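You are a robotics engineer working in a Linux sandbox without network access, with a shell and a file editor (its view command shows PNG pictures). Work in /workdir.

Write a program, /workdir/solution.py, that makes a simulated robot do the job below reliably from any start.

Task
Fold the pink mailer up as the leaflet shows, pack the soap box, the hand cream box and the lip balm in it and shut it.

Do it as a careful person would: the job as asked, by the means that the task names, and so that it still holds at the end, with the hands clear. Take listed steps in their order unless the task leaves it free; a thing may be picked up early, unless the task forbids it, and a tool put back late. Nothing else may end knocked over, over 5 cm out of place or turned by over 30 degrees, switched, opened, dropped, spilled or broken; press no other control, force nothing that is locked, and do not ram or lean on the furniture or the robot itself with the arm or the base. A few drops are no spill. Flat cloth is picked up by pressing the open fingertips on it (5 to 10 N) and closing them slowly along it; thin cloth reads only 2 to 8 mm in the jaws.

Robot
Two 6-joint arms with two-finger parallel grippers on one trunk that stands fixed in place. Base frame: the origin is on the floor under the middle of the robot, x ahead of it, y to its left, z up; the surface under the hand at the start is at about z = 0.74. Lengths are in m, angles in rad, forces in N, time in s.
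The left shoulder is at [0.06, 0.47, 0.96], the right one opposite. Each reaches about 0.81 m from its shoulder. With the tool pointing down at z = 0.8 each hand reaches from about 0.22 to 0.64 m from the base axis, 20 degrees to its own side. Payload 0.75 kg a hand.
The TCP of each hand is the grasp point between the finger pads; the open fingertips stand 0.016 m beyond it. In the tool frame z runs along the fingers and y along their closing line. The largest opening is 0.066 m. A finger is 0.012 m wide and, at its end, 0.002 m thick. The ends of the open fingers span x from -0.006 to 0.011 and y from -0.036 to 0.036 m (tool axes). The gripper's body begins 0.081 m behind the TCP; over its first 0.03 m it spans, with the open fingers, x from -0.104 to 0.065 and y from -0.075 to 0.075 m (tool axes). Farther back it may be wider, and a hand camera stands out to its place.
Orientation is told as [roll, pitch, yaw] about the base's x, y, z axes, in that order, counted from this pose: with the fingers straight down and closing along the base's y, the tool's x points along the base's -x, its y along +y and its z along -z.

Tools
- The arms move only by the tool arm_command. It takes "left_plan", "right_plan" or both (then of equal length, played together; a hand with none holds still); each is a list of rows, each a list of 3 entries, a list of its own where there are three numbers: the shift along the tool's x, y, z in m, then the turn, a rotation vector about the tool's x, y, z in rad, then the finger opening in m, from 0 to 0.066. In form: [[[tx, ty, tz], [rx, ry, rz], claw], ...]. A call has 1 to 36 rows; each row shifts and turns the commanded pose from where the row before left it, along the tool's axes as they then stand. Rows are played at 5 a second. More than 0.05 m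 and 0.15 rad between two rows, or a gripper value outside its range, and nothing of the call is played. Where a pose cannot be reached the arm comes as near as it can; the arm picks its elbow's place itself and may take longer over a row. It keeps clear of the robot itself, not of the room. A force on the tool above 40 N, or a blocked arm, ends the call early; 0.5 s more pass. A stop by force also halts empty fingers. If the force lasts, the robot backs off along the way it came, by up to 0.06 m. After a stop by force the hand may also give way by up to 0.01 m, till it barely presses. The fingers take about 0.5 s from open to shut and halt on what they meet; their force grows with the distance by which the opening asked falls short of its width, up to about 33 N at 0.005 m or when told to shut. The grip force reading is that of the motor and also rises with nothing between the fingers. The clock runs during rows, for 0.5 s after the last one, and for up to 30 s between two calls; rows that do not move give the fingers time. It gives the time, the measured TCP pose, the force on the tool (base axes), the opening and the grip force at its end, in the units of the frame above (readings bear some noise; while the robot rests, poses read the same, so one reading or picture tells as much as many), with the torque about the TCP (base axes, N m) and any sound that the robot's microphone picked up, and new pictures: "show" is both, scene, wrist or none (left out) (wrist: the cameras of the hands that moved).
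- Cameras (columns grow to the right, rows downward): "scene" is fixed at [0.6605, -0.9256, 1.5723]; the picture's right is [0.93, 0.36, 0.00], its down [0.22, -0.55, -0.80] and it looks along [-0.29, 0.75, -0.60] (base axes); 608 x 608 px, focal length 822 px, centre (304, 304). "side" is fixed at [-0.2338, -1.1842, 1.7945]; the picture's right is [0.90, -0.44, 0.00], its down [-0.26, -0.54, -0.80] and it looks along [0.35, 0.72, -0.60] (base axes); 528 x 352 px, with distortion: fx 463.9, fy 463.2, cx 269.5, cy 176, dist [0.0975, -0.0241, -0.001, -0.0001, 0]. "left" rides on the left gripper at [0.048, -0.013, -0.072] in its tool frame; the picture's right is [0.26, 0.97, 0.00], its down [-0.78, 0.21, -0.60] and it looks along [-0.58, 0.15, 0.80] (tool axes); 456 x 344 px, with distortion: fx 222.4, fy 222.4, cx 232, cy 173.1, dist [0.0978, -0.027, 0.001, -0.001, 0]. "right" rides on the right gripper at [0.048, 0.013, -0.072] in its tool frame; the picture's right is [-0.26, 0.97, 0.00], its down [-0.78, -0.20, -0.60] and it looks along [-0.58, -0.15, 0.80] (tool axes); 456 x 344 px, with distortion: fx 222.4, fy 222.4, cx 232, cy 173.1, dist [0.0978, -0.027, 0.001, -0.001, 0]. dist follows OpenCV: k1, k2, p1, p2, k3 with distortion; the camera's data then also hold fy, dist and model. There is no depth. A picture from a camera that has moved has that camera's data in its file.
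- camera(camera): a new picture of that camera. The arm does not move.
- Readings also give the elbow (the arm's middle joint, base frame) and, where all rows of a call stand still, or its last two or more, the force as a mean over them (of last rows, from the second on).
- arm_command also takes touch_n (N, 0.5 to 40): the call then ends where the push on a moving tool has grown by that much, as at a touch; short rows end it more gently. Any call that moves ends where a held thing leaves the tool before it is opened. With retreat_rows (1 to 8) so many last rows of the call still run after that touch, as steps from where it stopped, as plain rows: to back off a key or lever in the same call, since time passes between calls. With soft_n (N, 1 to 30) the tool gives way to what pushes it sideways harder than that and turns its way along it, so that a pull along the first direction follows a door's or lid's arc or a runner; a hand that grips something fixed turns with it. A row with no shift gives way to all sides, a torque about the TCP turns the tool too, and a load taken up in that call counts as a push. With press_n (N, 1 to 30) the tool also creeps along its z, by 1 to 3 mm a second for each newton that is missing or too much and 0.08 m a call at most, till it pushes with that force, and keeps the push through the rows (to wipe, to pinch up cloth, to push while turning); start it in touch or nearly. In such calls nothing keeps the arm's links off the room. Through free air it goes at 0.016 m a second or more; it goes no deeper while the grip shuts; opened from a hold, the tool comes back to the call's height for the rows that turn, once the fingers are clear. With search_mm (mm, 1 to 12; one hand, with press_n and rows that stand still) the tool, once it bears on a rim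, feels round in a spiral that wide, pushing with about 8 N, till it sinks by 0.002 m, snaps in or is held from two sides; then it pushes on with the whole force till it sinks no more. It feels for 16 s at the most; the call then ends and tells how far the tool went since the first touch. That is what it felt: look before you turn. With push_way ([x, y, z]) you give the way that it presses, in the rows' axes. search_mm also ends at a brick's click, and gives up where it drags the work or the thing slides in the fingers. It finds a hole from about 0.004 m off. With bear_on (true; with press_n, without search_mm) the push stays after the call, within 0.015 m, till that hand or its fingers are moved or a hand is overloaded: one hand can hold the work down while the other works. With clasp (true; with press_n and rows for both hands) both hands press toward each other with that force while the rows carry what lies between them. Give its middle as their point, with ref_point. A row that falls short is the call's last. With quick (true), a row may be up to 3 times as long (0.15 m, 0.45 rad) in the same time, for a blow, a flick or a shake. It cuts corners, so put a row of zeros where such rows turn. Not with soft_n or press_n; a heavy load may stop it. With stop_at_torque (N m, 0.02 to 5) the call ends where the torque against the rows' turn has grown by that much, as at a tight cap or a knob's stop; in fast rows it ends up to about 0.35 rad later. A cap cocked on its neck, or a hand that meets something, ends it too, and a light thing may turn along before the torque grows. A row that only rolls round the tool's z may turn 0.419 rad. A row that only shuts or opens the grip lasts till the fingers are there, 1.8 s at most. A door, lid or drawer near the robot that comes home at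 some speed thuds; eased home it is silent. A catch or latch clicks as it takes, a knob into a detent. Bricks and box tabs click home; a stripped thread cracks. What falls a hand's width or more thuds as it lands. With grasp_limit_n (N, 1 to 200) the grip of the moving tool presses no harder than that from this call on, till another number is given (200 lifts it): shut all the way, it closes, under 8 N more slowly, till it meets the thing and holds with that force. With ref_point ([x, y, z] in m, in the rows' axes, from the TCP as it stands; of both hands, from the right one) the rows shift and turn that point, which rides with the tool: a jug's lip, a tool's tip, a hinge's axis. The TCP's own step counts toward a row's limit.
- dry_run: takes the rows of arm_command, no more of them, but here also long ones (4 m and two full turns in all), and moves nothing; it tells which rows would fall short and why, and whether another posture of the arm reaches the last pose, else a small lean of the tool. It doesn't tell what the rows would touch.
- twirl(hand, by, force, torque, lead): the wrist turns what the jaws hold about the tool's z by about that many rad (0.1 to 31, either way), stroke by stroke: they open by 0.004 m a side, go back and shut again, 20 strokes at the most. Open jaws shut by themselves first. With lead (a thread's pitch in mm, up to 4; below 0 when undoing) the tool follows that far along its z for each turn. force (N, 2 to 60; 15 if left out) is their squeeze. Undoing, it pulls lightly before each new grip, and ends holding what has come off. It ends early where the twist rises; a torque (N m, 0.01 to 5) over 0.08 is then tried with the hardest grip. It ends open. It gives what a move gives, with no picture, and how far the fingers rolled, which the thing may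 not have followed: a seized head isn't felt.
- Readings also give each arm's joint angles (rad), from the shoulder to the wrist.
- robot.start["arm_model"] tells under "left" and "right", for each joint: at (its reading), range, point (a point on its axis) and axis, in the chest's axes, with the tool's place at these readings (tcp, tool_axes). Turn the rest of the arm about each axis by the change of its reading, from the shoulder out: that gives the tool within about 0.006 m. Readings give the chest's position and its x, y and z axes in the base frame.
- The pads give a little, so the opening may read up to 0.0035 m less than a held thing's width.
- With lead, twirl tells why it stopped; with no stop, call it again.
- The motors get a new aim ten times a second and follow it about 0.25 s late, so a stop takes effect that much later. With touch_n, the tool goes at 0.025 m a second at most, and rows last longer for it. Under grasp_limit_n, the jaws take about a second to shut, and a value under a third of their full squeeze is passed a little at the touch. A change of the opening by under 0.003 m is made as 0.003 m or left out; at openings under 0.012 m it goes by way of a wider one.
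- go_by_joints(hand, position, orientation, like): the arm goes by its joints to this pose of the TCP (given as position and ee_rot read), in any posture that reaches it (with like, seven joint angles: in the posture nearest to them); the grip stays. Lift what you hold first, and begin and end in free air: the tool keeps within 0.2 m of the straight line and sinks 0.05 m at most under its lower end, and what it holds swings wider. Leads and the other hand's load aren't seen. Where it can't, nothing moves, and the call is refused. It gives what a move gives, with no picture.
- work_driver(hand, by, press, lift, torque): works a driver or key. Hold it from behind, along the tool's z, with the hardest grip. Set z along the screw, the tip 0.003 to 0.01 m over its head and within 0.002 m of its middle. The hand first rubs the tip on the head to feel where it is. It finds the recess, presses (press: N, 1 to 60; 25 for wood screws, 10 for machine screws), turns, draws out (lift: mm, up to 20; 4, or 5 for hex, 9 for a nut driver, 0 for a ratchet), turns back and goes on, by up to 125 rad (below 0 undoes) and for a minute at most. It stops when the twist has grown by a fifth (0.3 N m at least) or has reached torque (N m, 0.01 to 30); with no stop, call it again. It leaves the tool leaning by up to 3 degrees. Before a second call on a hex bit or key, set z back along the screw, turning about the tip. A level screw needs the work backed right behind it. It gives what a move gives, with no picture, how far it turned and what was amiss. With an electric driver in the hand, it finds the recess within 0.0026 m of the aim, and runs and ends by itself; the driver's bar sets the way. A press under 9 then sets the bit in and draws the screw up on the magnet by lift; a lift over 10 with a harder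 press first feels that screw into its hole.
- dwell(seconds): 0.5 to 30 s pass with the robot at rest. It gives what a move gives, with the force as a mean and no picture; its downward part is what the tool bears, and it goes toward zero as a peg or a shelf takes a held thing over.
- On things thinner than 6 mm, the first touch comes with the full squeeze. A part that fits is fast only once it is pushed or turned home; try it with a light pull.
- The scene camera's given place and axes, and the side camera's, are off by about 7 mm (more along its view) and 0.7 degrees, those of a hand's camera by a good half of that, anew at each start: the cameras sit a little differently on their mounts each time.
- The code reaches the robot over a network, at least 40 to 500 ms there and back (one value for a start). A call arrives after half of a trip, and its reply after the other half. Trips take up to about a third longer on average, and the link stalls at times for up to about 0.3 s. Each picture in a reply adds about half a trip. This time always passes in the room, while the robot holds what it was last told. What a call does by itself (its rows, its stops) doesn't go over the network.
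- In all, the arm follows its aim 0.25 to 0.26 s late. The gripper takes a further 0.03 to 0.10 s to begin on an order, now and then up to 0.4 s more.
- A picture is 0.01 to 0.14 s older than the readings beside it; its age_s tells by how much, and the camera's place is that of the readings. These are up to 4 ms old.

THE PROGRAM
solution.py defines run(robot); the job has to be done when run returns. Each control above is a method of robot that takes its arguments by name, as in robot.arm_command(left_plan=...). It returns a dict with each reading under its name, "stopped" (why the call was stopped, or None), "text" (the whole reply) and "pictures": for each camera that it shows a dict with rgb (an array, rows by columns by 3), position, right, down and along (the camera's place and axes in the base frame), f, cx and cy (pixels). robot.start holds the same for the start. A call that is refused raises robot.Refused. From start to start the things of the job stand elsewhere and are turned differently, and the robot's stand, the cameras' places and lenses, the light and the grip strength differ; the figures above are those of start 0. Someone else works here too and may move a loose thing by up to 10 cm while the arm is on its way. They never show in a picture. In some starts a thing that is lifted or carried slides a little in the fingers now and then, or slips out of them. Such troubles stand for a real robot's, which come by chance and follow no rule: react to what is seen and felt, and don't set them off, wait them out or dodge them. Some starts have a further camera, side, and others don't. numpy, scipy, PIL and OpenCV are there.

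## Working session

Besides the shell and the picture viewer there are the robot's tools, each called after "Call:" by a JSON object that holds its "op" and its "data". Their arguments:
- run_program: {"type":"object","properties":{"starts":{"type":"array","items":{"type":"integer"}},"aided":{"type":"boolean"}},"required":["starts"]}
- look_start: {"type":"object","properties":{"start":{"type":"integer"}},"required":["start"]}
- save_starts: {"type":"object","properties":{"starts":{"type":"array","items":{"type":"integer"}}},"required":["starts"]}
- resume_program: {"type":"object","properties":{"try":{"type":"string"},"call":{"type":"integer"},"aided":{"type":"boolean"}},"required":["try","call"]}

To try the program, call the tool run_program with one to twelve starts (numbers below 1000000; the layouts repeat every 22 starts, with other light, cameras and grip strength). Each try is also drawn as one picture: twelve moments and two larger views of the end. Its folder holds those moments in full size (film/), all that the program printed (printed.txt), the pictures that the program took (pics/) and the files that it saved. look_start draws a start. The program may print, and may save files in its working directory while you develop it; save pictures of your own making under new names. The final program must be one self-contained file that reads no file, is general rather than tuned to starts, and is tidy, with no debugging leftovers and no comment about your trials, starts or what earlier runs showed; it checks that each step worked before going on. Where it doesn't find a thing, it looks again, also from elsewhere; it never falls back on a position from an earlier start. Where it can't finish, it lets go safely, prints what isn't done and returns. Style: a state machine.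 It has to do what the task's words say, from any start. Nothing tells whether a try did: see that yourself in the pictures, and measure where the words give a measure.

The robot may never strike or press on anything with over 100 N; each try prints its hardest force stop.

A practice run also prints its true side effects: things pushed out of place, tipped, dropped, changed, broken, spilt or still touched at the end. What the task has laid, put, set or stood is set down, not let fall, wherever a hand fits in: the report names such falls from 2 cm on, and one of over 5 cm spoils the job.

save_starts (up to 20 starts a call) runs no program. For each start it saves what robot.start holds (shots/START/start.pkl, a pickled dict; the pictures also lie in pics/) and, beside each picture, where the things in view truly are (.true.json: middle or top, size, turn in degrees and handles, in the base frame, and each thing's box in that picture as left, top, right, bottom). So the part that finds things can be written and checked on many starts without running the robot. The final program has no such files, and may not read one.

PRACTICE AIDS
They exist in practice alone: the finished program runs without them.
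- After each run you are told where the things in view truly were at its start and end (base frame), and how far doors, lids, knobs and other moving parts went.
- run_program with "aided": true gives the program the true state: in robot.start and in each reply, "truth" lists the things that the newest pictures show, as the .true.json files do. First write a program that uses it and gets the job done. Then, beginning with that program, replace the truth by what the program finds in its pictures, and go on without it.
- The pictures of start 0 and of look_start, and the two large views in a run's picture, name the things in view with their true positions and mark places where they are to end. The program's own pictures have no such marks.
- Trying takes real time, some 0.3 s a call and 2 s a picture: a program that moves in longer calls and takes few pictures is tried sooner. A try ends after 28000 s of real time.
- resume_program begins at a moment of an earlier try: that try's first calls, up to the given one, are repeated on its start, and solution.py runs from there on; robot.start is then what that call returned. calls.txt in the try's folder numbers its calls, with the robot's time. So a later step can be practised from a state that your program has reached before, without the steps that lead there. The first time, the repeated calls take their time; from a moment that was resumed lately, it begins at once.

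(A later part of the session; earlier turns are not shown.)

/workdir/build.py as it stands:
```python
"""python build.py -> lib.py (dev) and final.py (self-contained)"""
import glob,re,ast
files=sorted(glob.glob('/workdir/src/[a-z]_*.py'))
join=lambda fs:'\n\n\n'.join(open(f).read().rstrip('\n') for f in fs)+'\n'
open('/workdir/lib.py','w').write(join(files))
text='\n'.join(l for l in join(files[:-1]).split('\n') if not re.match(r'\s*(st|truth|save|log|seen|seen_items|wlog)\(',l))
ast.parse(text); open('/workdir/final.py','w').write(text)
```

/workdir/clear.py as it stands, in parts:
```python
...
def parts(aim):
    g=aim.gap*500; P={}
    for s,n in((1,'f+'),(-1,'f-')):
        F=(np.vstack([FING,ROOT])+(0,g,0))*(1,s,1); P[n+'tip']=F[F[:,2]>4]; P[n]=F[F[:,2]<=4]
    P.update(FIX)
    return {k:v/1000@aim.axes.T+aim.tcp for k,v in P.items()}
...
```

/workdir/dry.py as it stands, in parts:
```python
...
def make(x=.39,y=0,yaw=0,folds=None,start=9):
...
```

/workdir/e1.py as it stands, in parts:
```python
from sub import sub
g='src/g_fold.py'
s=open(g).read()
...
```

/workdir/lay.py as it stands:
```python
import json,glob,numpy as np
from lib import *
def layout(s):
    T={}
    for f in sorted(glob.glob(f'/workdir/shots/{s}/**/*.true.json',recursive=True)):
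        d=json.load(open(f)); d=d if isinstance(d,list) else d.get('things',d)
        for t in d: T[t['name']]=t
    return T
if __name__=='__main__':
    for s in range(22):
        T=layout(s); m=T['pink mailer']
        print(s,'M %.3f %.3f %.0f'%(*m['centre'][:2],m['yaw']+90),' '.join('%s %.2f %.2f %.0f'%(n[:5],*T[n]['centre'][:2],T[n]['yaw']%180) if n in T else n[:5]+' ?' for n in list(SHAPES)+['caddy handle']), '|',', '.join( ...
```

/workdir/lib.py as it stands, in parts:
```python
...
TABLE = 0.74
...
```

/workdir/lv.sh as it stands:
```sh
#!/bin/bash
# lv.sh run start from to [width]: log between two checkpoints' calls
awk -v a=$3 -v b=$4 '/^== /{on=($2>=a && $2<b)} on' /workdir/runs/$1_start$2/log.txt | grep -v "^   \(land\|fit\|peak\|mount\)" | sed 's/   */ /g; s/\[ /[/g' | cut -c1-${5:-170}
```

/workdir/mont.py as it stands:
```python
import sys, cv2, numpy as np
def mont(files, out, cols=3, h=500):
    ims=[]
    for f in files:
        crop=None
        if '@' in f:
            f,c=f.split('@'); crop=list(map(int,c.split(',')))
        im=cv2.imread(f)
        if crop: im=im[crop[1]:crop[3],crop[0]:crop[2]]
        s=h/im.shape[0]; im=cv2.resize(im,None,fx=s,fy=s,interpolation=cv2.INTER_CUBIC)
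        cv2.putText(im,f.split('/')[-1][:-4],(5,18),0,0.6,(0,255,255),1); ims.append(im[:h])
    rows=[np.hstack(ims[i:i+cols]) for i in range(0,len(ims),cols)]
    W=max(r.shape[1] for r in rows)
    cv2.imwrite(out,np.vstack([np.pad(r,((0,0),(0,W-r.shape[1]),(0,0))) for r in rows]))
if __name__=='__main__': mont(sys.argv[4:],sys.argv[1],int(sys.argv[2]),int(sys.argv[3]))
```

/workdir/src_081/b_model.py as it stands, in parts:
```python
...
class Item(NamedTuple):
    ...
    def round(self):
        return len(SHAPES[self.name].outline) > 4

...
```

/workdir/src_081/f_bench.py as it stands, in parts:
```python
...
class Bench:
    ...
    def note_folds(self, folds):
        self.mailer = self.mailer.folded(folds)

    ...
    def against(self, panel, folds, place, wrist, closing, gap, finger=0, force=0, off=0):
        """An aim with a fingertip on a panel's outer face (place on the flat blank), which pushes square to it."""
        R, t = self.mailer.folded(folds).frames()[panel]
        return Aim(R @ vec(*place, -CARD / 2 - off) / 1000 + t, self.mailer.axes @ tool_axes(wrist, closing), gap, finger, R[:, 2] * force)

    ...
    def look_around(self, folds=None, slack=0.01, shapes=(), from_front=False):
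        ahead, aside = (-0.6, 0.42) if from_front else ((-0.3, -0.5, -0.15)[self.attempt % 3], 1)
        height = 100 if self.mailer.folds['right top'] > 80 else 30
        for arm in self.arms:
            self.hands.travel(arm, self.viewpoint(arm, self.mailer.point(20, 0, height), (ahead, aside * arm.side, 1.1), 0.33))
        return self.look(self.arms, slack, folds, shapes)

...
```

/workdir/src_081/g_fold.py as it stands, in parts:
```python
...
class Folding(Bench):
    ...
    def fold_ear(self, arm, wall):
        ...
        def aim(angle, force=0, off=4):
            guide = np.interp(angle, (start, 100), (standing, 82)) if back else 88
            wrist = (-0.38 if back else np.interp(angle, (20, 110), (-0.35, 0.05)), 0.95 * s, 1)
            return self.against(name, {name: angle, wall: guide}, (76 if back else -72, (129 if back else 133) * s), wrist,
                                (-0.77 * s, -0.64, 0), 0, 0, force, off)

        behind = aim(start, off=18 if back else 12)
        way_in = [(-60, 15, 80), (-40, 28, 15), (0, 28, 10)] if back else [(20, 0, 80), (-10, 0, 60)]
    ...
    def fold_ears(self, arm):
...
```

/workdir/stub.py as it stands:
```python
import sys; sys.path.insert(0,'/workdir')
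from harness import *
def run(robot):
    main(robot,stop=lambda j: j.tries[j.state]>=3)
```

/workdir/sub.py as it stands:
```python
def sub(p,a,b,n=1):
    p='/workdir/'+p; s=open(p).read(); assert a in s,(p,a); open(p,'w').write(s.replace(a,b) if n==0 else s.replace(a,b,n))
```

View /workdir/v/a.png

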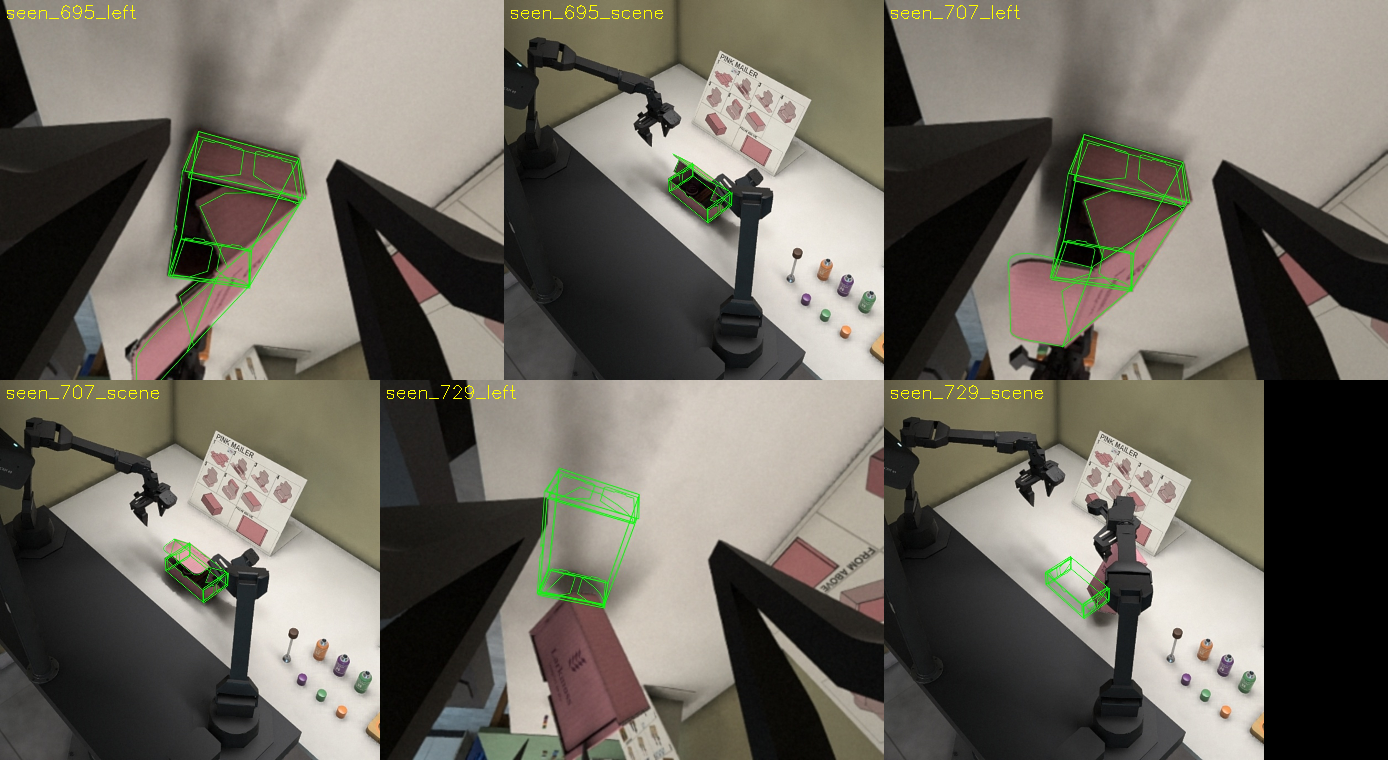

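```bash
cd /workdir && ./lv.sh 081 0 241 274 170; echo; ./lv.sh 081 18 425 540 150 | grep -v "^ #[0-9]* SEEN.*back 8[0-9]/.*L.top 60"; echo;  ./lv.sh 081 20 207 300 150; echo;  ./lv.sh 081 21 200 246 150
```

```text
== 241 fold the left ears (0) t=468
 borne 2 [0.2 0.1 0.4] [-2.4 -3.5 4.1]
#251 pinched r tip [-53.6 -31.8 1.9] lag [-0.7 -1.1 -1. ] F [-1.7 -3. 4.9] gap 1.8
 #256 SEEN 0.402 0.017 2 share 0.87 n 1164 err 2 -1 -0|
 #262 STOP stopped in row 1 (left hand): the force on the tool passed its limit at 42 N (the readings [0.5, -0.3, 5.9] [0.2, -1.4, 2.8]
MISHAP stopped in row 1 (left hand): the force on the tool passed its limit at 42 N (the readings are from after the stop); the commanded pose is now the measured one
 #274 SEEN 0.404 0.015 1 share 0.89 n 1488 err 1 -0 0| back 73/? L.back ear 1/1

== 425 lock the left wall (0) t=791
 borne 22 [-0.3 1.9 1.4] [2.6 3.7 19.4]
 #436 SEEN 0.413 0.012 3 share 0.84 n 1130 err 2 3 -1| front 109/89 L.outer 15/? R.inner 0/6
443 raised [89.1 61.4 27.4 88.6 68.5] roll 88.8 gap 48.3 grip 0.1 F [-3.2 1.2 4.7] tip [33.6 59.7 76.1]
#448 pinched r tip [36.2 -96.2 48.5] lag [-0.8 -1.1 -1.1] F [-2.2 -1.9 0.2] gap 2.2
 #453 SEEN 0.415 0.007 2 share 0.68 n 506 err 3 1 -2| back 96/? L.front ear 84/89 L.top 60/66 L.inner 35/28 L.wing 8/-2 R.inner 0/6
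 back 95.66239062266193 None [18.4 -97.7 33.3] [2.4 1.1 8.4]
 #458 SEEN 0.413 0.009 2 share 0.76 n 588 err 1 3 -1| back 92/? L.front ear 84/89 L.top 60/66 L.inner 35/28 R.inner 0/6
 back 91.97575196118748 None [20.1 -97.8 36. ] [-0.2 -1.3 -0.1]
461 rolled [89.1 86.5 55. nan 87.8] roll 141.5 gap 28.2 grip 1.9 F [-0.5 2.4 3.9] tip [37.1 89.1 44. ]
 #462 STOP stopped in row 1 (left hand): the held thing left the tool; the commanded pose is now the [-0.6, -0.5, 0.9] [0.1, -0.6, -0.4]
465 low [89.1 97.9 61.5 88.6 90.6] roll 159.4 gap 28.8 grip 0.6 F [-1.1 0.6 2. ] tip [36.8 89.6 21.3]
468 shut [90. 69.3 110.7 88.6 91.3] roll 180.0 gap 8.6 grip 19.7 F [1.4 -3.8 0.4] tip [39.5 87.7 22.6]
473 pressed 0 [89.9 70.9 109.2 88.6 91.3] roll 180.1 gap 9.3 grip 7.2 F [1.7 -1.2 32.6] tip [38.8 87.3 14.2]
480 pressed 0.013 [89.9 69.6 108.7 88.6 91.3] roll 178.3 gap 15.0 grip 3.8 F [-1.3 4.9 34.6] tip [38.7 92.4 13.6]
487 pressed 0 [89.9 70.8 109.3 88.6 91.3] roll 180.1 gap 9.3 grip 7.8 F [1.4 2.9 28. ] tip [39.2 91.3 13.4]
494 pressed 0.016 [89.9 69.7 107. 88.6 91.3] roll 176.7 gap 17.6 grip 2.8 F [0.5 3.9 35.7] tip [38.9 93.1 13. ]
501 pressed 0 [89.9 70.7 109.4 88.6 91.3] roll 180.1 gap 9.3 grip 7.9 F [0.8 4.3 28.9] tip [39.8 91.7 14.4]
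 #513 SEEN 0.423 0.022 2 share 0.82 n 1209 err 2 3 -1| lid -2/-4 L.front ear 84/90 L.outer 95/90 L.top 90/73 L.inner 90/106 R.outer 17/12 R.inner 0/6
== 513 lock the left wall (1) t=904
 borne 22 [-0.3 1.5 1.1] [2.6 1.6 23.4]
 #523 SEEN 0.423 0.023 2 share 0.89 n 866 err 1 4 -1| front 109/89 L.outer 90/? L.top 90/74 R.outer 17/12 R.inner 0/6
528 raised [89.8 74.4 104.8 88.6 90.3] roll 179.2 gap 46.4 grip 0.1 F [-3.8 6. 3.3] tip [39.9 110.4 41. ]
#534 pinched r tip [20.6 -95.4 39.5] lag [0.9 -1.8 -1.6] F [-1.6 -2.3 1.2] gap 2.2
 #539 SEEN 0.425 0.019 2 share 0.82 n 615 err -0 -0 -0| front 109/89 back 91/91 L.front ear 84/90 L.top 60/75 L.inner 35/104 R.outer 17/12 R.inner 0/6
 back 90.56212391211679 91.3 [20. -95.7 38.9] [3.8 -0.1 13.9]
 back 88.44549761064052 89.2 [20.2 -94.9 39.3] [-1.3 -0.8 0.4]
 back 86.01326584639033 None [21.5 -94. 41.9] [-2.1 -3.4 0.5]
553 rolled [90.4 76.1 103.1 nan nan] roll 179.2 gap 30.1 grip 1.2 F [-0.7 3.3 1.1] tip [34.9 94. 38.4]
557 low [89.7 77.5 101.7 87.8 nan] roll 179.2 gap 29.8 grip 0.4 F [-2.1 1.2 1.3] tip [39.4 92. 21.1]
561 shut [89.9 79.3 101.1 87.8 nan] roll 180.4 gap 9.6 grip 20.6 F [-0.8 -2.5 0.6] tip [37.7 88.9 20.3]
 #562 ! heard: click, click
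566 pressed 0 [90.4 80.3 100. nan 87.5] roll 180.3 gap 11.5 grip 8.0 F [0.7 2. 29.5] tip [38.8 88.6 10.5]
570 seated [89.6 80.1 99.1 nan 87.5] roll 179.2 gap 17.6 grip 0.1 F [0.5 -0.3 32.4] tip [38.3 89.2 9.9]
 #580 SEEN 0.431 0.026 -1 share 0.83 n 1244 err 1 3 -1| back 87/? lid -3/? L.outer 93/90 L.top 90/80 L.inner 90/99 R.outer 17/12 R.inner 0/6

== 207 fold the front wall (0) t=377
#214 pinched l tip [75.6 97.6 87.9] lag [1.6 0.6 -0.9] F [-2.4 0.9 4. ] gap 1.8
 #218 SEEN 0.392 0.016 3 share 0.75 n 1124 err -0 4 0| back 80/71 lid -12/-3
 #221 T: ([0.398, 0.011, 0.759], 4, 18) L.lid wing 9, L.back ear -1, lid -4, L.outer 1, back 69, R.front ear 1
 #232 T: ([0.396, 0.01, 0.743], 4, 1) L.lid wing 10, L.back ear -1, lid -8, back 63, R.front ear 1
 borne 22 [-0.3 0.5 -0.3] [0.4 -1. 23.3]
#238 front (45, 6) r tip [-81.5 75.2 31.1] lag [-15.9 7.1 -0.2] F [0.4 0.9 -1.5] gap 51.1
#239 front (108, 8) r tip [-15.4 62.3 45.3] lag [-27.2 17.7 3.4] F [-2.2 -5.4 1.2] gap 32.9
#240 front (142, 10) r tip [0.5 57.3 14.7] lag [-19.5 22. 18.3] F [-0.1 0. 0.8] gap 32.9
 #241 T: ([0.398, 0.008, 0.742], 4, 0) L.back ear -1, back 63, L.lid wing 10, lid -8, R.back ear -1
#243 front (74, 0) r tip [-71.8 73.9 33.1] lag [-0.4 5.5 15.6] F [2.7 4.9 -0.7] gap 32.9
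 #252 SEEN 0.397 0.011 4 share 0.89 n 1779 err -1 3 0| back 65/? L.front ear 2/? L.wing 12/10 R.front ear 3/1
== 252 fold the front wall (1) t=464
#259 pinched l tip [98. 96.6 80.3] lag [0.1 1.6 -1.1] F [-3. 0.6 2.8] gap 1.8
 #263 SEEN 0.397 0.007 6 share 0.73 n 1100 err 3 4 -0| lid -12/-4
 #266 T: ([0.399, 0.006, 0.767], 6, 26) L.lid wing 10, L.back ear -1, lid -6, back 66, R.front ear 1
 #273 T: ([0.396, 0.005, 0.749], 6, 7) L.lid wing 10, L.back ear -1, back 58, lid -8, R.front ear 1
 borne 22 [-0.1 -0.3 1.6] [3.5 -3. 19.5]
#278 front (45, 6) r tip [-103.5 81.8 27.8] lag [6.1 -0.6 3.7] F [-7.3 -6.5 -1.4] gap 50.0
#279 front (108, 8) r tip [-33.7 76.1 48.5] lag [-8.3 3.7 0.5] F [-5.9 -2.1 0.9] gap 31.5
#280 front (142, 10) r tip [-15.7 73.1 34.6] lag [-2.3 6.3 -1.2] F [-9.2 -6.8 17.2] gap 31.1
 #281 T: ([0.405, 0.005, 0.741], 8, 0) L.top 2, L.front ear -10, front 143, L.back ear -1, back 61, L.lid wing 10, lid -8, R.front ear -10
#283 front (74, 0) r tip [-72.8 74.5 37.6] lag [1.6 4.9 11.4] F [2.2 4.9 -1.1] gap 30.8
 #292 SEEN 0.404 0.007 8 share 0.85 n 1763 err -2 3 -0| front 92/89 back 63/? L.front ear -14/-15 L.wing 12/10 R.front ear -15/-15
== 292 fold the left ears (0) t=547
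 borne 7 [0.3 0.2 -0.2] [-3.2 2.4 9.6]
 borne 7 [-0.1 0.5 0.1] [-1.5 1.9 12.5]
#303 slid l tip [1.1 143.1 2.7] lag [0.6 1.7 0.9] F [-4.7 -0.2 7.1] gap 0.0
#303 slid r tip [2.8 -150.4 2.8] lag [-4.3 2.7 0.5] F [4.4 -0.6 5.8] gap 0.0
 #313 SEEN 0.404 0.018 1 share 0.86 n 1773 err -2 3 -1|
 borne 2 [1.1 0.8 -0.3] [-0.7 -0.8 1.2]
#325 pinched r tip [-56.2 -35.9 3.1] lag [0.8 1.1 -0.5] F [-0.3 -1.8 1.8] gap 1.8
 #330 SEEN 0.407 0.018 1 share 0.95 n 1230 err -1 3 -1| back 65/63
#338 left back ear l tip [35.8 70. 28.3] lag [-2.3 2.5 -3.7] F [-2.2 2.1 1.6] gap 0.0
 #339 T: ([0.41, 0.013, 0.742], 0, 0) L.back ear 123, front 88, L.top 1, R.front ear -15, L.front ear -15, back 72, L.lid wing 10, lid -8
#346 left front ear l tip [-33.8 64.4 18.8] lag [5.2 5. -0.7] F [0.7 2.3 0.4] gap 0.0
 #347 T: ([0.41, 0.013, 0.742], 0, 0) L.front ear 146, front 89, L.back ear 73, R.front ear -15, L.top 1, back 72, R.back ear -1
 #360 SEEN 0.409 0.016 0 share 0.88 n 1794 err -2 3 0| front 92/? back 74/? L.front ear 84/87 L.back ear 79/73

== 200 fold the front wall (0) t=420
#208 pinched l tip [74.8 95.6 88.2] lag [1.7 2.7 -0.7] F [-3.1 0.8 1.5] gap 1.8
 #212 SEEN 0.389 0.018 0 share 0.77 n 1094 err 3 2 -1| back 80/74
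 #215 T: ([0.389, 0.016, 0.754], 1, 13) L.lid wing 8, L.back ear -1, lid -5, back 68, R.front ear 1
 #226 T: ([0.392, 0.016, 0.746], 2, 5) L.lid wing 11, L.outer 1, L.back ear -1, lid -9, back 71, R.front ear 1
 borne 22 [-0.1 0.2 0.2] [0.8 -0.1 24.8]
#232 front (45, 6) r tip [-77.1 75.9 36.7] lag [-20.1 6.4 -5.7] F [-0.1 0.8 -0.5] gap 50.7
#233 front (108, 8) r tip [-8.1 62.4 49.9] lag [-34.4 17.7 -1.3] F [-2.5 -4.6 0.6] gap 32.8
#234 front (142, 10) r tip [4.9 61.9 20.6] lag [-23.7 17.6 12.4] F [-0.1 1.3 1.4] gap 32.8
 #235 T: ([0.396, 0.012, 0.742], 2, 0) L.back ear -1, back 71, L.lid wing 11, front 1, lid -9, R.back ear -1
#237 front (74, 0) r tip [-70.7 78. 37.2] lag [-1.3 1.6 11.4] F [2.3 6.6 -0.6] gap 32.8
 #246 SEEN 0.398 0.013 2 share 0.86 n 1712 err 2 1 -1| front 2/? back 72/? lid -11/? L.front ear 1/? L.wing 12/11 R.front ear 1/1
```

```bash
cd /workdir && sed -n 256,263p runs/081_start0/calls.txt; ./lv.sh 081 13 314 420 150; ./lv.sh 081 5 335 440 150; ./lv.sh 081 6 663 700 150
```

```text
256 487.9 s camera
257 496.9 s arm_command
258 499.7 s arm_command
259 500.7 s arm_command
260 501.7 s arm_command
261 502.7 s arm_command
262 503.9 s arm_command
263 505.5 s arm_command
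== 314 lift the right side (0) t=561
 borne 22 [-0.7 0.1 0.1] [3.1 -1.2 24.8]
 #323 SEEN 0.402 0.012 -2 share 0.90 n 1153 err 4 2 0| L.back ear 88/81 R.back ear 87/82
 borne 6 [0. 0.4 0.1] [1.6 1.5 5. ]
#329 at edge r tip [-0.8 -225.5 1.7] lag [0.3 -0.8 -0.3] F [-2.5 -13. 0.7] gap 66.0
 #339 SEEN 0.402 0.012 -2 share 0.91 n 1719 err 4 1 0| L.back ear 88/81 R.back ear 87/82 R.outer 1/1
== 339 lift the right side (1) t=603
 borne 22 [-1. -0.2 0.5] [3.6 -1.8 27.2]
 #348 SEEN 0.404 0.011 -2 share 0.90 n 1180 err 5 1 0| L.back ear 88/81 R.back ear 87/81
 borne 6 [-0.5 0.3 -0.1] [0.9 1. 11.8]
#355 at edge r tip [-1.1 -225.8 1.7] lag [0.4 -0.4 -0.1] F [-2.7 -14.1 1.1] gap 66.0
 #365 SEEN 0.403 0.012 -2 share 0.88 n 1671 err 4 1 0| L.back ear 88/81 R.back ear 87/81 R.outer 2/0
== 365 lift the right side (2) t=645
 borne 22 [-0.3 -0.6 0.2] [0.8 0.5 22.2]
 #378 SEEN 0.405 0.011 -2 share 0.90 n 1180 err 4 1 0| L.back ear 88/81 R.back ear 87/81
 borne 6 [-0.5 0.1 -0. ] [0.1 -0.7 9.1]
#384 at edge r tip [-1.4 -224.5 1.6] lag [0.7 -1.7 -0.6] F [-2.6 -13. 2.9] gap 66.0
 #394 SEEN 0.406 0.012 -2 share 0.84 n 1622 err 5 1 0| L.back ear 88/81 R.back ear 87/81 R.outer 17/13
== 394 lift the left side (0) t=690
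 borne 22 [0.1 0. 0.6] [1.8 0.9 24.4]
 #402 SEEN 0.406 0.012 -2 share 0.89 n 1154 err 4 1 0| R.back ear 87/81
 borne 6 [-0.8 -0.3 -0.1] [-1.2 1.2 8.2]
#411 at edge l tip [-1.3 226.4 0.1] lag [0.6 -0.2 -0.6] F [-0.6 12.1 3.7] gap 66.0
 #421 SEEN 0.406 0.013 -2 share 0.90 n 1731 err 4 2 0| L.back ear 88/81 L.outer 15/? R.back ear 87/81
== 335 lift the right side (0) t=599
 borne 22 [-0.3 0.8 0.8] [3.5 -0.8 24.5]
 #345 SEEN 0.409 0.012 -0 share 0.93 n 1052 err -8 3 -0|
 borne 6 [0. 0.2 0. ] [2.7 2.8 3.8]
#353 at edge r tip [-0.2 -224.4 -1. ] lag [-0.1 -2.1 -0.5] F [-2.1 -12.7 0.4] gap 66.0
 #363 SEEN 0.409 0.013 -0 share 0.92 n 1749 err -8 3 -0|
== 363 lift the right side (1) t=644
 borne 22 [0. 0.1 0.1] [3.4 -2.5 21.9]
 #374 SEEN 0.410 0.013 -0 share 0.92 n 1073 err -8 3 -0|
 borne 6 [0.4 0.3 0.1] [1.8 2.2 3.4]
#382 at edge r tip [-1.6 -224.2 -1.4] lag [0.9 -2.2 -0.2] F [-3.4 -11.6 1.2] gap 66.0
 #392 SEEN 0.409 0.015 -0 share 0.85 n 1751 err -8 4 -0| R.outer 3/0 R.inner 0/6
== 392 lift the right side (2) t=689
 borne 22 [0.5 -0.1 1.5] [3.5 -4. 20.5]
 #406 SEEN 0.410 0.014 -0 share 0.92 n 1067 err -8 3 -0|
 borne 6 [-0.2 0.8 0.1] [1.6 1.8 8.3]
#414 at edge r tip [-2.6 -221.5 -0.4] lag [2.2 -4.7 -1.3] F [-1.8 -10.8 2.1] gap 66.0
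 #424 SEEN 0.409 0.015 -0 share 0.93 n 1660 err -8 3 1| R.outer 18/13 R.inner 0/7
== 424 lift the left side (0) t=738
 borne 22 [0.1 -0.4 0. ] [2.6 3.2 23.6]
 #435 SEEN 0.409 0.017 -0 share 0.94 n 1370 err -9 4 1| R.inner 0/7
 borne 6 [-0.9 -1.1 -0.4] [3.6 -1.6 6.3]
#445 at edge l tip [-1.5 223. -1. ] lag [1.1 3.3 -0.8] F [-3.2 12.4 3.9] gap 66.0
 #455 SEEN 0.409 0.015 -0 share 0.92 n 1792 err -9 3 -0| L.outer 16/16 R.inner 0/7
== 663 pack the lip balm (0) t=1314
#669 gripped lip balm l tip [22.9 290.4 4. ] lag [-2.4 1.7 0.5] F [-0.7 1. 1.2] gap 0.0
MISHAP the fingers missed the lip balm
 #680 SEEN 0.408 0.018 1 share 0.92 n 1268 err 4 1 0|
 in box lip balm 0.05
== 680 pack the lip balm (1) t=1360
 items {'lip ': [490.0, 352.0, [1.0, -4.0]]} 2508
#703 gripped lip balm l tip [90.5 337.5 3.3] lag [0.1 0.3 1.2] F [0.6 0.1 1.4] gap 41.3
 #709 SEEN 0.407 0.018 1 share 1.00 n 586 err 3 1 -0|
#712 set down l tip [0.9 44.7 5.2] lag [1.1 -0.6 0.1] F [-1.9 2.6 7.3] gap 41.3
 #720 SEEN 0.405 0.024 -1 share 0.91 n 1270 err 3 1 0| lid -21/-16 L.wing 9/10
 in box lip balm 0.6
```

```bash
cd /workdir && ./lv.sh 081 0 195 241 150 | tail -4;  ./lv.sh 081 0 274 300 150; grep -h "SEEN" runs/081_*/log.txt | grep -o " back [0-9]*/[0-9]*" | grep -v "/$" | tr -d '\n' | sed 's/ back//g'; python mont.py v/a.png 4 380 runs/081_start21/seen_790_{scene,left,right}.jpg runs/081_start0/seen_256_left.jpg
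```

```text
#229 front (142, 10) r tip [-12.6 71.1 32.7] lag [-6. 8.5 0.3] F [-9.7 -9.4 15.4] gap 32.7
 #230 T: ([0.397, 0.016, 0.741], 2, 0) L.top 1, L.front ear -9, L.back ear -1, front 142, back 70, L.lid wing 9, lid -10, R.front ear -8, R.back ear -
#232 front (74, 0) r tip [-73.7 75.6 36.7] lag [1.7 4. 11.9] F [2.6 4.2 -0.7] gap 32.8
 #241 SEEN 0.398 0.015 2 share 0.88 n 1488 err 1 -1 0| front 91/? back 71/? lid -10/? L.front ear -11/-12 L.wing 7/9 R.front ear -11/-12
== 274 fold the left ears (1) t=532
 borne 2 [-0.5 -0.2 -0.1] [1.5 0.8 1.2]
#284 pinched r tip [-55.9 -36.4 1.7] lag [-0.3 0.6 0. ] F [-0.3 0.7 2.1] gap 1.8
 #289 SEEN 0.405 0.015 1 share 0.86 n 1144 err 2 -1 -0|
#297 left back ear l tip [33.5 73. 19.8] lag [-0.2 -0.4 4.6] F [-3.1 2.1 1.9] gap 0.0
 #298 T: ([0.403, 0.016, 0.742], 1, 0) L.back ear 139, front 89, R.front ear -12, L.top 1, back 73, L.front ear -12, L.lid wing 10, lid -10
#308 left front ear l tip [-35.6 66.1 14.7] lag [6.9 3.3 3.3] F [0.9 1.3 -0.6] gap 0.0
 #309 T: ([0.403, 0.016, 0.742], 1, 0) L.front ear 149, front 89, L.back ear 83, R.front ear -12, L.top 1, back 73, R.back ear -1
 #322 SEEN 0.404 0.015 1 share 0.88 n 1505 err 0 -1 0| back 74/? L.front ear 91/89 L.back ear 89/83
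 87/88 93/89 81/75 91/91 88/89 80/71 65/63 74/72 80/74 64/63 89/87 93/89 81/73 65/64 89/88 63/65
```

View /workdir/v/a.png

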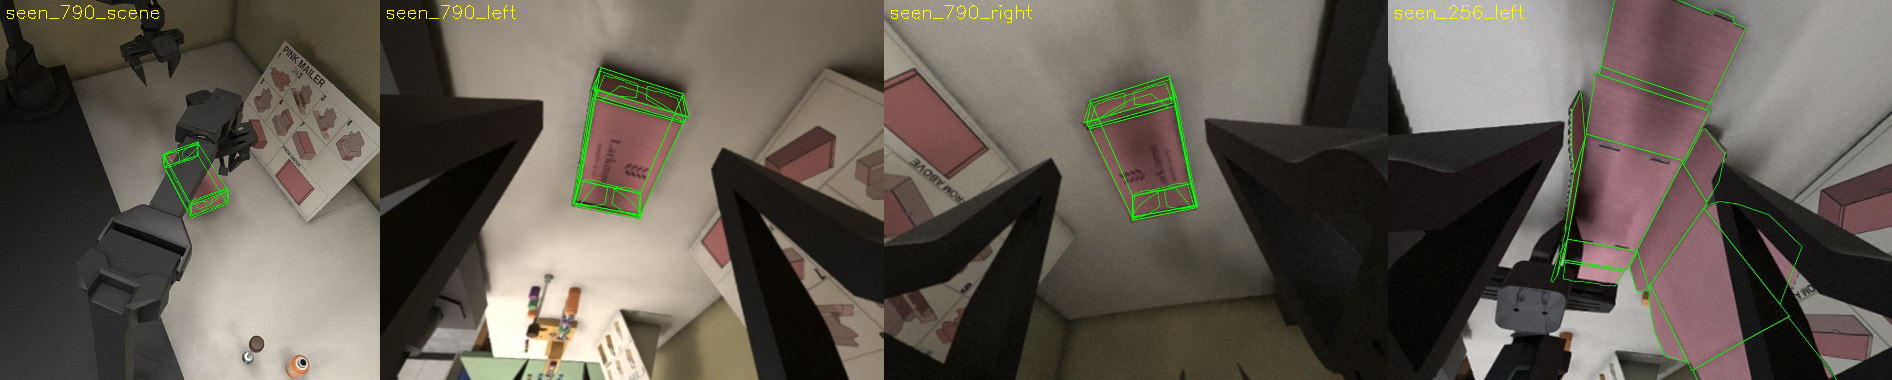

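```bash
cd /workdir && cat > solution.py <<'E'
import numpy as np
def run(robot):
    s=robot.start
    print({k:s[k] for k in s if k.startswith('left_')})
    for c in ('scene','side','left','right'):
        try: r=robot.camera(camera=c)
        except Exception as e: continue
    print([(t['name'][12:],t.get('now')) for t in r['truth'] if abs(t.get('now',0))>2])
E
```

```text
(no output)
```

Call:
{"op": "resume_program", "data": {"try": "081_start0", "call": 260, "aided": true}}

```text
start 0: the program ran to its end; ended at 504 s after 4 calls; force stops 0; side effects: giveaway is still touched; giveaway front is still touched; giveaway left back ear is still touched; sample balm is still touched; picture: runs/082_start0/film.png
truly, at the start (base frame, m): pink mailer middle [0.309, 0.004, 0.741], turned -107.0 degrees; soap box middle [0.355, -0.298, 0.748], turned 45.0 degrees; pink mailer inside top [0.313, 0.003, 0.743], turned -107.0 degrees; hand cream box middle [0.53, -0.214, 0.748], turned -170.0 degrees; lip balm middle [0.414, 0.313, 0.748], turned 162.0 degrees; pink mailer left outer wall middle [0.347, 0.128, 0.741], turned to -0.0 degrees (shut 90.0, open 0.0); pink mailer left wall top middle [0.357, 0.162, 0.741], turned to 0.0 degrees (shut 90.0, open 0.0); pink mailer left front ear middle [0.261, 0.144, 0.741], turned to -0.0 degrees (shut 90.0, open 0.0); pink mailer left inner wall middle [0.367, 0.194, 0.741], turned to 0.0 degrees (shut 90.0, open 0.0); pink mailer left back ear middle [0.427, 0.094, 0.741], turned to 0.0 degrees (shut 90.0, open 0.0); pink mailer front wall middle [0.225, 0.029, 0.741], turned to 0.0 degrees (shut 90.0, open 0.0); pink mailer right back ear middle [0.357, -0.136, 0.741], turned to 0.0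 degrees (shut 90.0, open 0.0); pink mailer right wall top middle [0.261, -0.154, 0.741], turned to 0.0 degrees (shut 90.0, open 0.0); pink mailer right outer wall middle [0.272, -0.121, 0.741], turned to -0.0 degrees (shut 90.0, open 0.0); pink mailer back wall middle [0.394, -0.022, 0.741], turned to -0.0 degrees (shut 90.0, open 0.0); pink mailer right inner wall middle [0.252, -0.187, 0.741], turned to 0.0 degrees (shut 90.0, open 0.0)
truly, at the end (base frame, m): pink mailer middle [0.401, 0.016, 0.741], turned -89.0 degrees; soap box middle [0.355, -0.298, 0.748], turned 45.0 degrees; pink mailer inside top [0.405, 0.016, 0.743], turned -89.0 degrees; hand cream box middle [0.57, -0.219, 0.748], turned -168.0 degrees; lip balm middle [0.422, 0.302, 0.748], turned 164.0 degrees; pink mailer front wall middle [0.344, 0.015, 0.773], turned to 88.3 degrees (shut 90.0, open 0.0); pink mailer left back ear middle [0.468, 0.137, 0.769], turned to -4.5 degrees (shut 90.0, open 0.0); pink mailer left wall top middle [0.399, 0.181, 0.742], turned to 1.2 degrees (shut 90.0, open 0.0); pink mailer right front ear middle [0.341, -0.105, 0.771], turned to -11.7 degrees (shut 90.0, open 0.0); pink mailer left outer wall middle [0.399, 0.146, 0.742], turned to 0.0 degrees (shut 90.0, open 0.0); pink mailer left inner wall middle [0.398, 0.215, 0.743], turned to 0.7 degrees (shut 90.0, open 0.0); pink mailer left lid wing middle [0.499, 0.127, 0.852], turned to 9.4 degrees (shut 90.0, open 0.0); pink mailer right outer wall middle [0.403, -0.114, 0.742], turned to 0.1 degrees (shut 90.0, open 0.0); pink mailer back wall middle [0.468, 0.017, 0.772], turned to 71.3 degrees (shut 90.0, open 0.0); pink mailer right wall top middle [0.404, -0.149, 0.742], turned to 0.4 degrees (shut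 90.0, open 0.0); pink mailer left front ear middle [0.337, 0.134, 0.771], turned to -11.7 degrees (shut 90.0, open 0.0)
truly, parts that move: pink mailer left outer wall turns from 90 (shut) to 0 (open) degrees: -0 at the start, -3.1 to 1 on the way, 0 at the end; pink mailer left wall top turns from 90 (shut) to 0 (open) degrees: 0 at the start, 0 to 3.6 on the way, 1.2 at the end; pink mailer left front ear turns from 90 (shut) to 0 (open) degrees: -0 at the start, -25.7 to 0.2 on the way, -11.7 at the end; pink mailer left inner wall turns from 90 (shut) to 0 (open) degrees: 0 at the start, 0 to 0.7 on the way, 0.7 at the end; pink mailer left back ear turns from 90 (shut) to 0 (open) degrees: 0 at the start, -9.8 to 0 on the way, -4.5 at the end; pink mailer front wall turns from 90 (shut) to 0 (open) degrees: 0 at the start, 0 to 147.2 on the way, 88.3 at the end; pink mailer right back ear turns from 90 (shut) to 0 (open) degrees: 0 at the start, -1.1 to 1.4 on the way, -1.1 at the end; pink mailer right wall top turns from 90 (shut) to 0 (open) degrees: 0 at the start, 0 to 0.4 on the way, 0.4 at the end
{'left_position': [0.4869, 0.1721, 0.7671], 'left_ee_rot': [0.215, 0.804, 2.311], 'left_wrist_force': [-0.6, 14.6, 30.8], 'left_moment': [3.1, 1.87, 0.14], 'left_finger_gap': 0.0, 'left_grasp_force': 26.1, 'left_joint angles': [0.426, 0.686, 0.0, 1.88, 1.787, 0.506, 1.009], 'left_elbow': [0.2751, 0.372, 1.154]}
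[('front wall', 88.3), ('left back ear', -4.6), ('right front ear', -11.7), ('left lid wing', 9.4), ('back wall', 71.3), ('left front ear', -11.7)]
```

```bash
cd /workdir && cp stub.py solution.py; python mont.py v/a.png 4 400 $(ls runs/082*/pics/*.png | tail -4)
```

```text
(no output)
```

View /workdir/v/a.png

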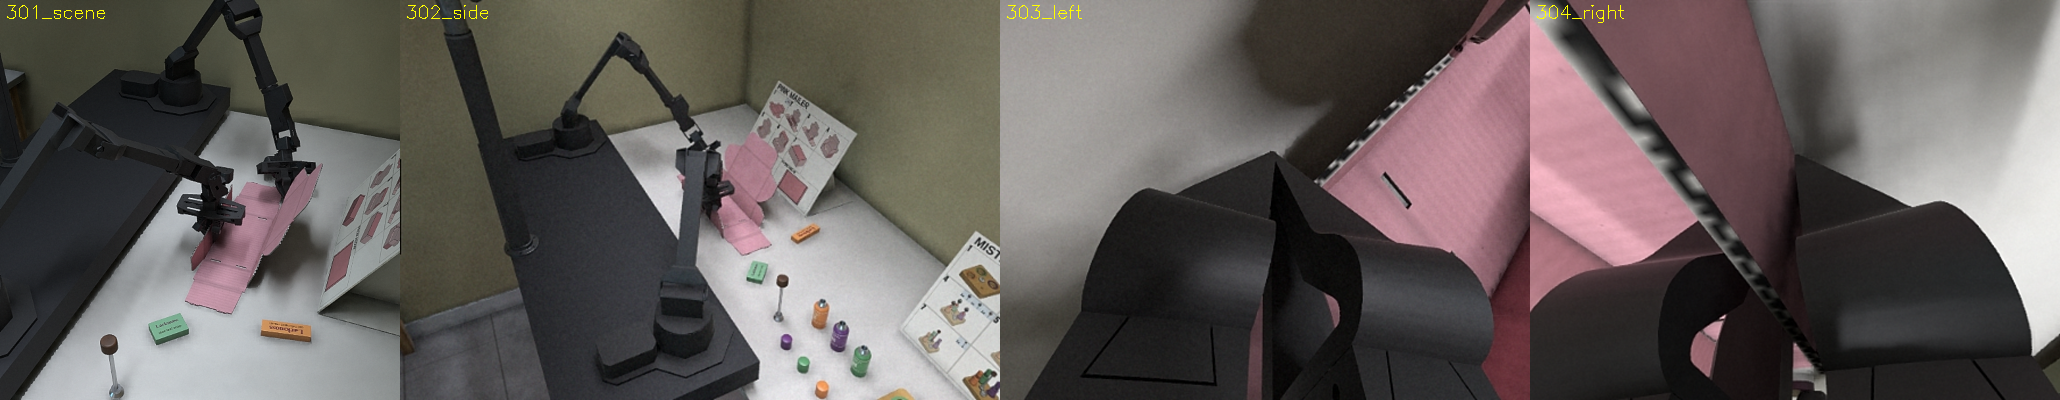

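```bash
cd /workdir && cat > t26.py <<'E'
import dry,clear,sys,io,contextlib,re,collections
from lay import *
j=dry.make(.33,.02,0); j.far=.6; clear.FOOT[0]=.7
j.eyes.from_room=lambda:[]; j.eyes.from_hand=lambda a:None; j.eyes.track=lambda v,m,*a:(m,None)
marks=[]
def do(name,f,*a):
    n=len(dry.TRACE)
    with contextlib.redirect_stdout(io.StringIO()): f(*a); j.look_around()
    P=np.vstack([p for f,h,a,m in dry.TRACE[n:] for p in clear.parts(a).values()])
    for top in (.032,.16):
        Q=P[(P[:,2]<TABLE+top)&(abs(P[:,1]-.02)>(.2 if top<.1 else .3))]
        for s in (1,-1):
            q=Q[Q[:,1]*s>0]
            if len(q) and (top<.1 or s<0): print(name,top,'x %.3f..%.3f y %.3f'%(q[:,0].min(),q[:,0].max(),s*np.abs(q[:,1]).max()),'zmin %.0f'%((q[:,2].min()-TABLE)*1e3),[('%.2f'%x,round(float(np.abs(q[abs(q[:,0]-x)<.02][:,1]).max()),3)) for x in np.arange(.24,.6,.04) if (abs(q[:,0]-x)<.02).any()])
do('wing',j.lift_wing); j.note_folds({'left wing':24}); do('raise',j.raise_back); j.note_folds({'back':39,'left wing':10})
do('back',j.fold_back); j.note_folds({'back':72,'lid':-8}); do('front',j.fold_front); j.note_folds({'front':88,'left front ear':-12,'right front ear':-12})
for a in j.arms: do('ears',j.fold_ears,a)
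for a in j.arms: do('flap',j.lift_flap,a); j.note_folds({a.hand+' outer':14})
j.lock_wall0=j.lock_wall; j.lock_wall=lambda a: j.lock_wall0(a) or True
for a in j.arms: do('wall',j.fold_wall,a)
do('wings',j.fold_wings); do('shut',j.shut_lid)
E
python t26.py
```

```text
back 0.032 x 0.387..0.399 y 0.276 zmin 26 [('0.40', 0.276)]
back 0.032 x 0.368..0.371 y -0.195 zmin 30 [('0.36', 0.195)]
ears 0.032 x 0.226..0.433 y 0.326 zmin 11 [('0.24', 0.301), ('0.28', 0.309), ('0.32', 0.305), ('0.36', 0.314), ('0.40', 0.32), ('0.44', 0.326)]
ears 0.032 x 0.226..0.433 y -0.286 zmin 11 [('0.24', 0.261), ('0.28', 0.269), ('0.32', 0.265), ('0.36', 0.274), ('0.40', 0.28), ('0.44', 0.286)]
ears 0.16 x 0.244..0.481 y -0.330 zmin 27 [('0.24', 0.289), ('0.28', 0.315), ('0.32', 0.315), ('0.36', 0.307), ('0.40', 0.322), ('0.44', 0.33), ('0.48', 0.303)]
flap 0.032 x 0.388..0.425 y 0.284 zmin -0 [('0.40', 0.284), ('0.44', 0.284)]
flap 0.032 x 0.388..0.425 y -0.244 zmin -0 [('0.40', 0.244), ('0.44', 0.244)]
flap 0.16 x 0.381..0.438 y -0.291 zmin 79 [('0.40', 0.291), ('0.44', 0.291)]
wall 0.032 x 0.393..0.425 y 0.293 zmin 7 [('0.40', 0.293), ('0.44', 0.273)]
wall 0.032 x 0.393..0.425 y -0.253 zmin 7 [('0.40', 0.253), ('0.44', 0.233)]
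wall 0.16 x 0.342..0.487 y -0.343 zmin 56 [('0.36', 0.329), ('0.40', 0.336), ('0.44', 0.343), ('0.48', 0.314)]
```

```bash
cd /workdir && cat > t27.py <<'E'
import dry,clear,sys
from lay import *
for back,lid in ((64,-8),(80,-4)):
    j=dry.make(.402,.02,0,{'back':back,'lid':lid,'front':88,'left wing':10,'left front ear':-12,'right front ear':-12}); j.far=.6; clear.FOOT[0]=.7
    j.fold_ears(j.left); print()
E
python t27.py | grep fold_ear: | cut -c1-150; cat > e2.py <<'E'
from sub import sub
sub('src/g_fold.py','''            wrist = (-0.38 if back else np.interp(angle, (20, 110), (-0.35, 0.05)), 0.95 * s, 1)
            return self.against(name, {name: angle, wall: guide}, (76 if back else -72, (129 if back else 133) * s), wrist,
                                (-0.77 * s, -0.64, 0), 0, 0, force, off)
''','''            wrist = (-0.38 if back else np.interp(angle, (20, 110), (-0.35, 0.05)),
                     s * np.interp(angle, (50, 125), (0.85 if back else 0.65, 0.95)), 1)
            place = (np.interp(angle, (60, 120), (84, 76)), 129 * s) if back else (-72, 133 * s)
            return self.against(name, {name: angle, wall: guide}, place, wrist, (-0.77 * s, -0.64, 0), 0, 0, force, off)
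''')
E
python e2.py; python build.py; echo; python t27.py | grep fold_ear: | cut -c1-150;  python t26.py | grep ears
```

```text
fold_ear:1324 l  [ 26.  41. 106.  97.  29.  62.]  f+|L.back ear -1, f-|L.back ear 1, brk|table 7
fold_ear:1327 l  [ 31.  34. 116. 109.  27.  54.]  f+tip|L.back ear -1, f+|L.back ear -1, f-|L.back ear -1, f-tip|L.back ear -1, brk|table 13
fold_ear:1327 l  [ 36.  37. 110. 109.  24.  59.]  f+|L.back ear 4
fold_ear:1331 l  [ 31.  34. 115. 108.  27.  55.]  f+|L.back ear 0
fold_ear:1324 l  [ 40.  29. 137. 140.  33.  27.]  f-|L.front ear 1, brk|table 14
fold_ear:1327 l  [ 32.  33. 120.  97.  32.  65.]  f-tip|L.front ear -1, f-|L.front ear -1, f+|L.front ear 2
fold_ear:1327 l  [ 36.  37. 110.  82.  36.  86.]  f+|L.front ear 4
fold_ear:1331 l  [ 32.  32. 122. 102.  32.  60.]  f+|L.front ear 5
fold_ear:1324 l  [ 26.  39. 107.  96.  29.  63.]  f+|L.back ear -1, cam|L.wing 5, brk|table 14
fold_ear:1327 l  [ 32.  34. 116. 110.  27.  53.]  f+tip|L.back ear -1, f-tip|L.back ear -1, f+|L.back ear -1, f-|L.back ear -1
fold_ear:1327 l  [ 36.  37. 110. 109.  24.  59.]  f+|L.back ear 4
fold_ear:1331 l  [ 31.  34. 116. 109.  27.  53.]  f+|L.back ear 1
fold_ear:1324 l  [ 40.  29. 137. 140.  33.  27.]  f-|L.front ear 1, brk|table 14
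fold_ear:1327 l  [ 32.  33. 120.  97.  32.  65.]  f-tip|L.front ear -1, f-|L.front ear -1, f+|L.front ear 2
fold_ear:1327 l  [ 36.  37. 110.  82.  36.  86.]  f+|L.front ear 4
fold_ear:1331 l  [ 32.  32. 122. 102.  32.  60.]  f+|L.front ear 5

fold_ear:1325 l  [ 27.  39. 105.  90.  26.  70.]  f+|L.back ear -1, f-|L.back ear 2
fold_ear:1328 l  [ 32.  33. 115. 104.  24.  60.]  f+tip|L.back ear -1, f+|L.back ear -1, f-|L.back ear -1, f-tip|L.back ear -1
fold_ear:1328 l  [ 36.  37. 110. 109.  24.  59.]  f+|L.back ear 3
fold_ear:1332 l  [ 32.  32. 115. 102.  24.  62.]  f+|L.back ear -1, f-|L.back ear 6
fold_ear:1325 l  [ 46.  25. 134. 146.  17.  29.] Q6 9 f-|L.front ear 1
fold_ear:1328 l  [ 35.  31. 118.  83.  25.  84.] Q6 16 f-|L.front ear -1, f-tip|L.front ear -1, f+|L.front ear 3
fold_ear:1328 l  [ 36.  37. 110.  82.  36.  86.]  f+|L.front ear 4
fold_ear:1332 l  [ 36.  30. 120.  86.  22.  82.]  f+|L.front ear 4, f-|L.front ear 5
fold_ear:1325 l  [ 27.  37. 107.  90.  25.  71.]  f+|L.back ear -1, cam|L.wing 3
fold_ear:1328 l  [ 33.  33. 116. 106.  24.  59.]  f+|L.back ear -1, f-|L.back ear -1, f+tip|L.back ear -1, f-tip|L.back ear -1
fold_ear:1328 l  [ 36.  37. 110. 109.  24.  59.]  f+|L.back ear 3
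fold_ear:1332 l  [ 32.  32. 116. 104.  24.  60.]  f+|L.back ear 0
fold_ear:1325 l  [ 46.  25. 134. 146.  17.  29.] Q6 9 f-|L.front ear 1
fold_ear:1328 l  [ 35.  31. 118.  83.  25.  84.] Q6 16 f-|L.front ear -1, f-tip|L.front ear -1, f+|L.front ear 3
fold_ear:1328 l  [ 36.  37. 110.  82.  36.  86.]  f+|L.front ear 4
fold_ear:1332 l  [ 36.  30. 120.  86.  22.  82.]  f+|L.front ear 4, f-|L.front ear 5
ears 0.032 x 0.330..0.422 y 0.290 zmin 21 [('0.32', 0.242), ('0.36', 0.26), ('0.40', 0.29), ('0.44', 0.29)]
ears 0.032 x 0.330..0.422 y -0.250 zmin 21 [('0.32', 0.202), ('0.36', 0.22), ('0.40', 0.25), ('0.44', 0.25)]
ears 0.16 x 0.307..0.470 y -0.312 zmin 43 [('0.32', 0.282), ('0.36', 0.305), ('0.40', 0.312), ('0.44', 0.309), ('0.48', 0.285)]
```

```bash
cd /workdir && for p in "0.8 -0.35" "0.8 -0.22" "0.75 -0.15"; do set -- $p; sed -i -E "s/\(0.85 if back else [0-9.]+, 0.95\)/(0.85 if back else $1, 0.95)/; s/np.interp\(angle, \(20, 110\), \(-[0-9.]+, 0.05\)\)/np.interp(angle, (20, 110), ($2, 0.05))/" src/g_fold.py; python build.py; echo $p; python t27.py | grep fold_ear: | sed -n 5,6p| cut -c1-150;  python t26.py | grep ears | sed -n 2p; done
```

```text
0.8 -0.35
fold_ear:1325 l  [ 43.  27. 136. 142.  26.  29.] Q6 17 f-|L.front ear 0
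fold_ear:1328 l  [ 34.  32. 119.  92.  29.  73.]  f-tip|L.front ear -1, f-|L.front ear -1, f+|L.front ear 2
ears 0.032 x 0.224..0.422 y -0.254 zmin 21 [('0.24', 0.246), ('0.28', 0.254), ('0.32', 0.25), ('0.36', 0.227), ('0.40', 0.25), ('0.44', 0.25)]
0.8 -0.22
fold_ear:1325 l  [ 39.  27. 133. 121.  26.  47.]  f-|L.front ear -1
fold_ear:1328 l  [ 33.  33. 117.  85.  31.  79.]  f-|L.front ear -1, f-tip|L.front ear -1, f+|L.front ear -0
ears 0.032 x 0.260..0.422 y -0.257 zmin 21 [('0.24', 0.248), ('0.28', 0.257), ('0.32', 0.255), ('0.36', 0.234), ('0.40', 0.25), ('0.44', 0.25)]
0.75 -0.15
fold_ear:1325 l  [ 39.  26. 131. 108.  24.  60.]  f-|L.front ear -1
fold_ear:1328 l  [ 33.  33. 116.  80.  31.  85.]  f-tip|L.front ear -1, f+|L.front ear -1, f-|L.front ear -1
ears 0.032 x 0.330..0.422 y -0.250 zmin 21 [('0.32', 0.207), ('0.36', 0.223), ('0.40', 0.25), ('0.44', 0.25)]
```

```bash
cd /workdir && sed -i -E "s/\(0.85 if back else [0-9.]+, 0.95\)/(0.85 if back else 0.8, 0.95)/; s/np.interp\(angle, \(20, 110\), \(-[0-9.]+, 0.05\)\)/np.interp(angle, (20, 110), (-0.26, 0.05))/" src/g_fold.py; python build.py; python - <<'E'
from lay import *
for s in range(22):
    h=layout(s).get('caddy handle'); print(s,h and (h['centre'][:2]),end='; ')
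print(layout(13)['caddy handle'])
E
sed -i 's/^    for top in (.032,.16):/    d=[(np.hypot(np.maximum(np.hypot(p[:,0]-.425,p[:,1]+.355)-.014,0),np.maximum(p[:,2]-TABLE-.146,0)).min(),f,k) for f,h,a,m in dry.TRACE[n:] for k,p in clear.parts(a).items()]; d=min(d); print(name,"handle %.0f"%(d[0]*1e3),d[1:])\n    for top in ():/' t26.py; python t26.py
```

```text
0 None; 1 None; 2 [0.325, -0.355]; 3 [0.375, -0.405]; 4 [0.375, -0.405]; 5 [0.325, -0.455]; 6 [0.375, -0.405]; 7 None; 8 [0.325, -0.455]; 9 [0.375, -0.405]; 10 [0.425, -0.455]; 11 [0.325, -0.455]; 12 [0.375, -0.405]; 13 [0.375, -0.405]; 14 [0.325, -0.455]; 15 [0.325, -0.405]; 16 None; 17 [0.325, -0.455]; 18 [0.325, -0.455]; 19 None; 20 [0.325, -0.455]; 21 [0.325, -0.455]; {'name': 'caddy handle', 'centre': [0.375, -0.405, 0.812], 'size': [0.028, 0.028, 0.144], 'yaw': 180.0, 'tilt': 0, 'foot_top_z': [0.74, 0.884], 'box': [254, 35, 262, 75]}
wing handle 104 ('hold', 'brk')
raise handle 142 ('look_around', 'rail')
back handle 102 ('fold_back', 'rail')
front handle 131 ('look_from', 'cam')
ears handle 176 ('look_around', 'cam')
ears handle 32 ('fold_ear', 'brk')
flap handle 174 ('look_around', 'cam')
flap handle 50 ('lift_edge', 'rail')
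wall handle 176 ('look_around', 'cam')
wall handle 3 ('raise_flap', 'wrist')
wings handle 102 ('withdraw', 'rail')
shut handle 117 ('hold_wall', 'rail')
```

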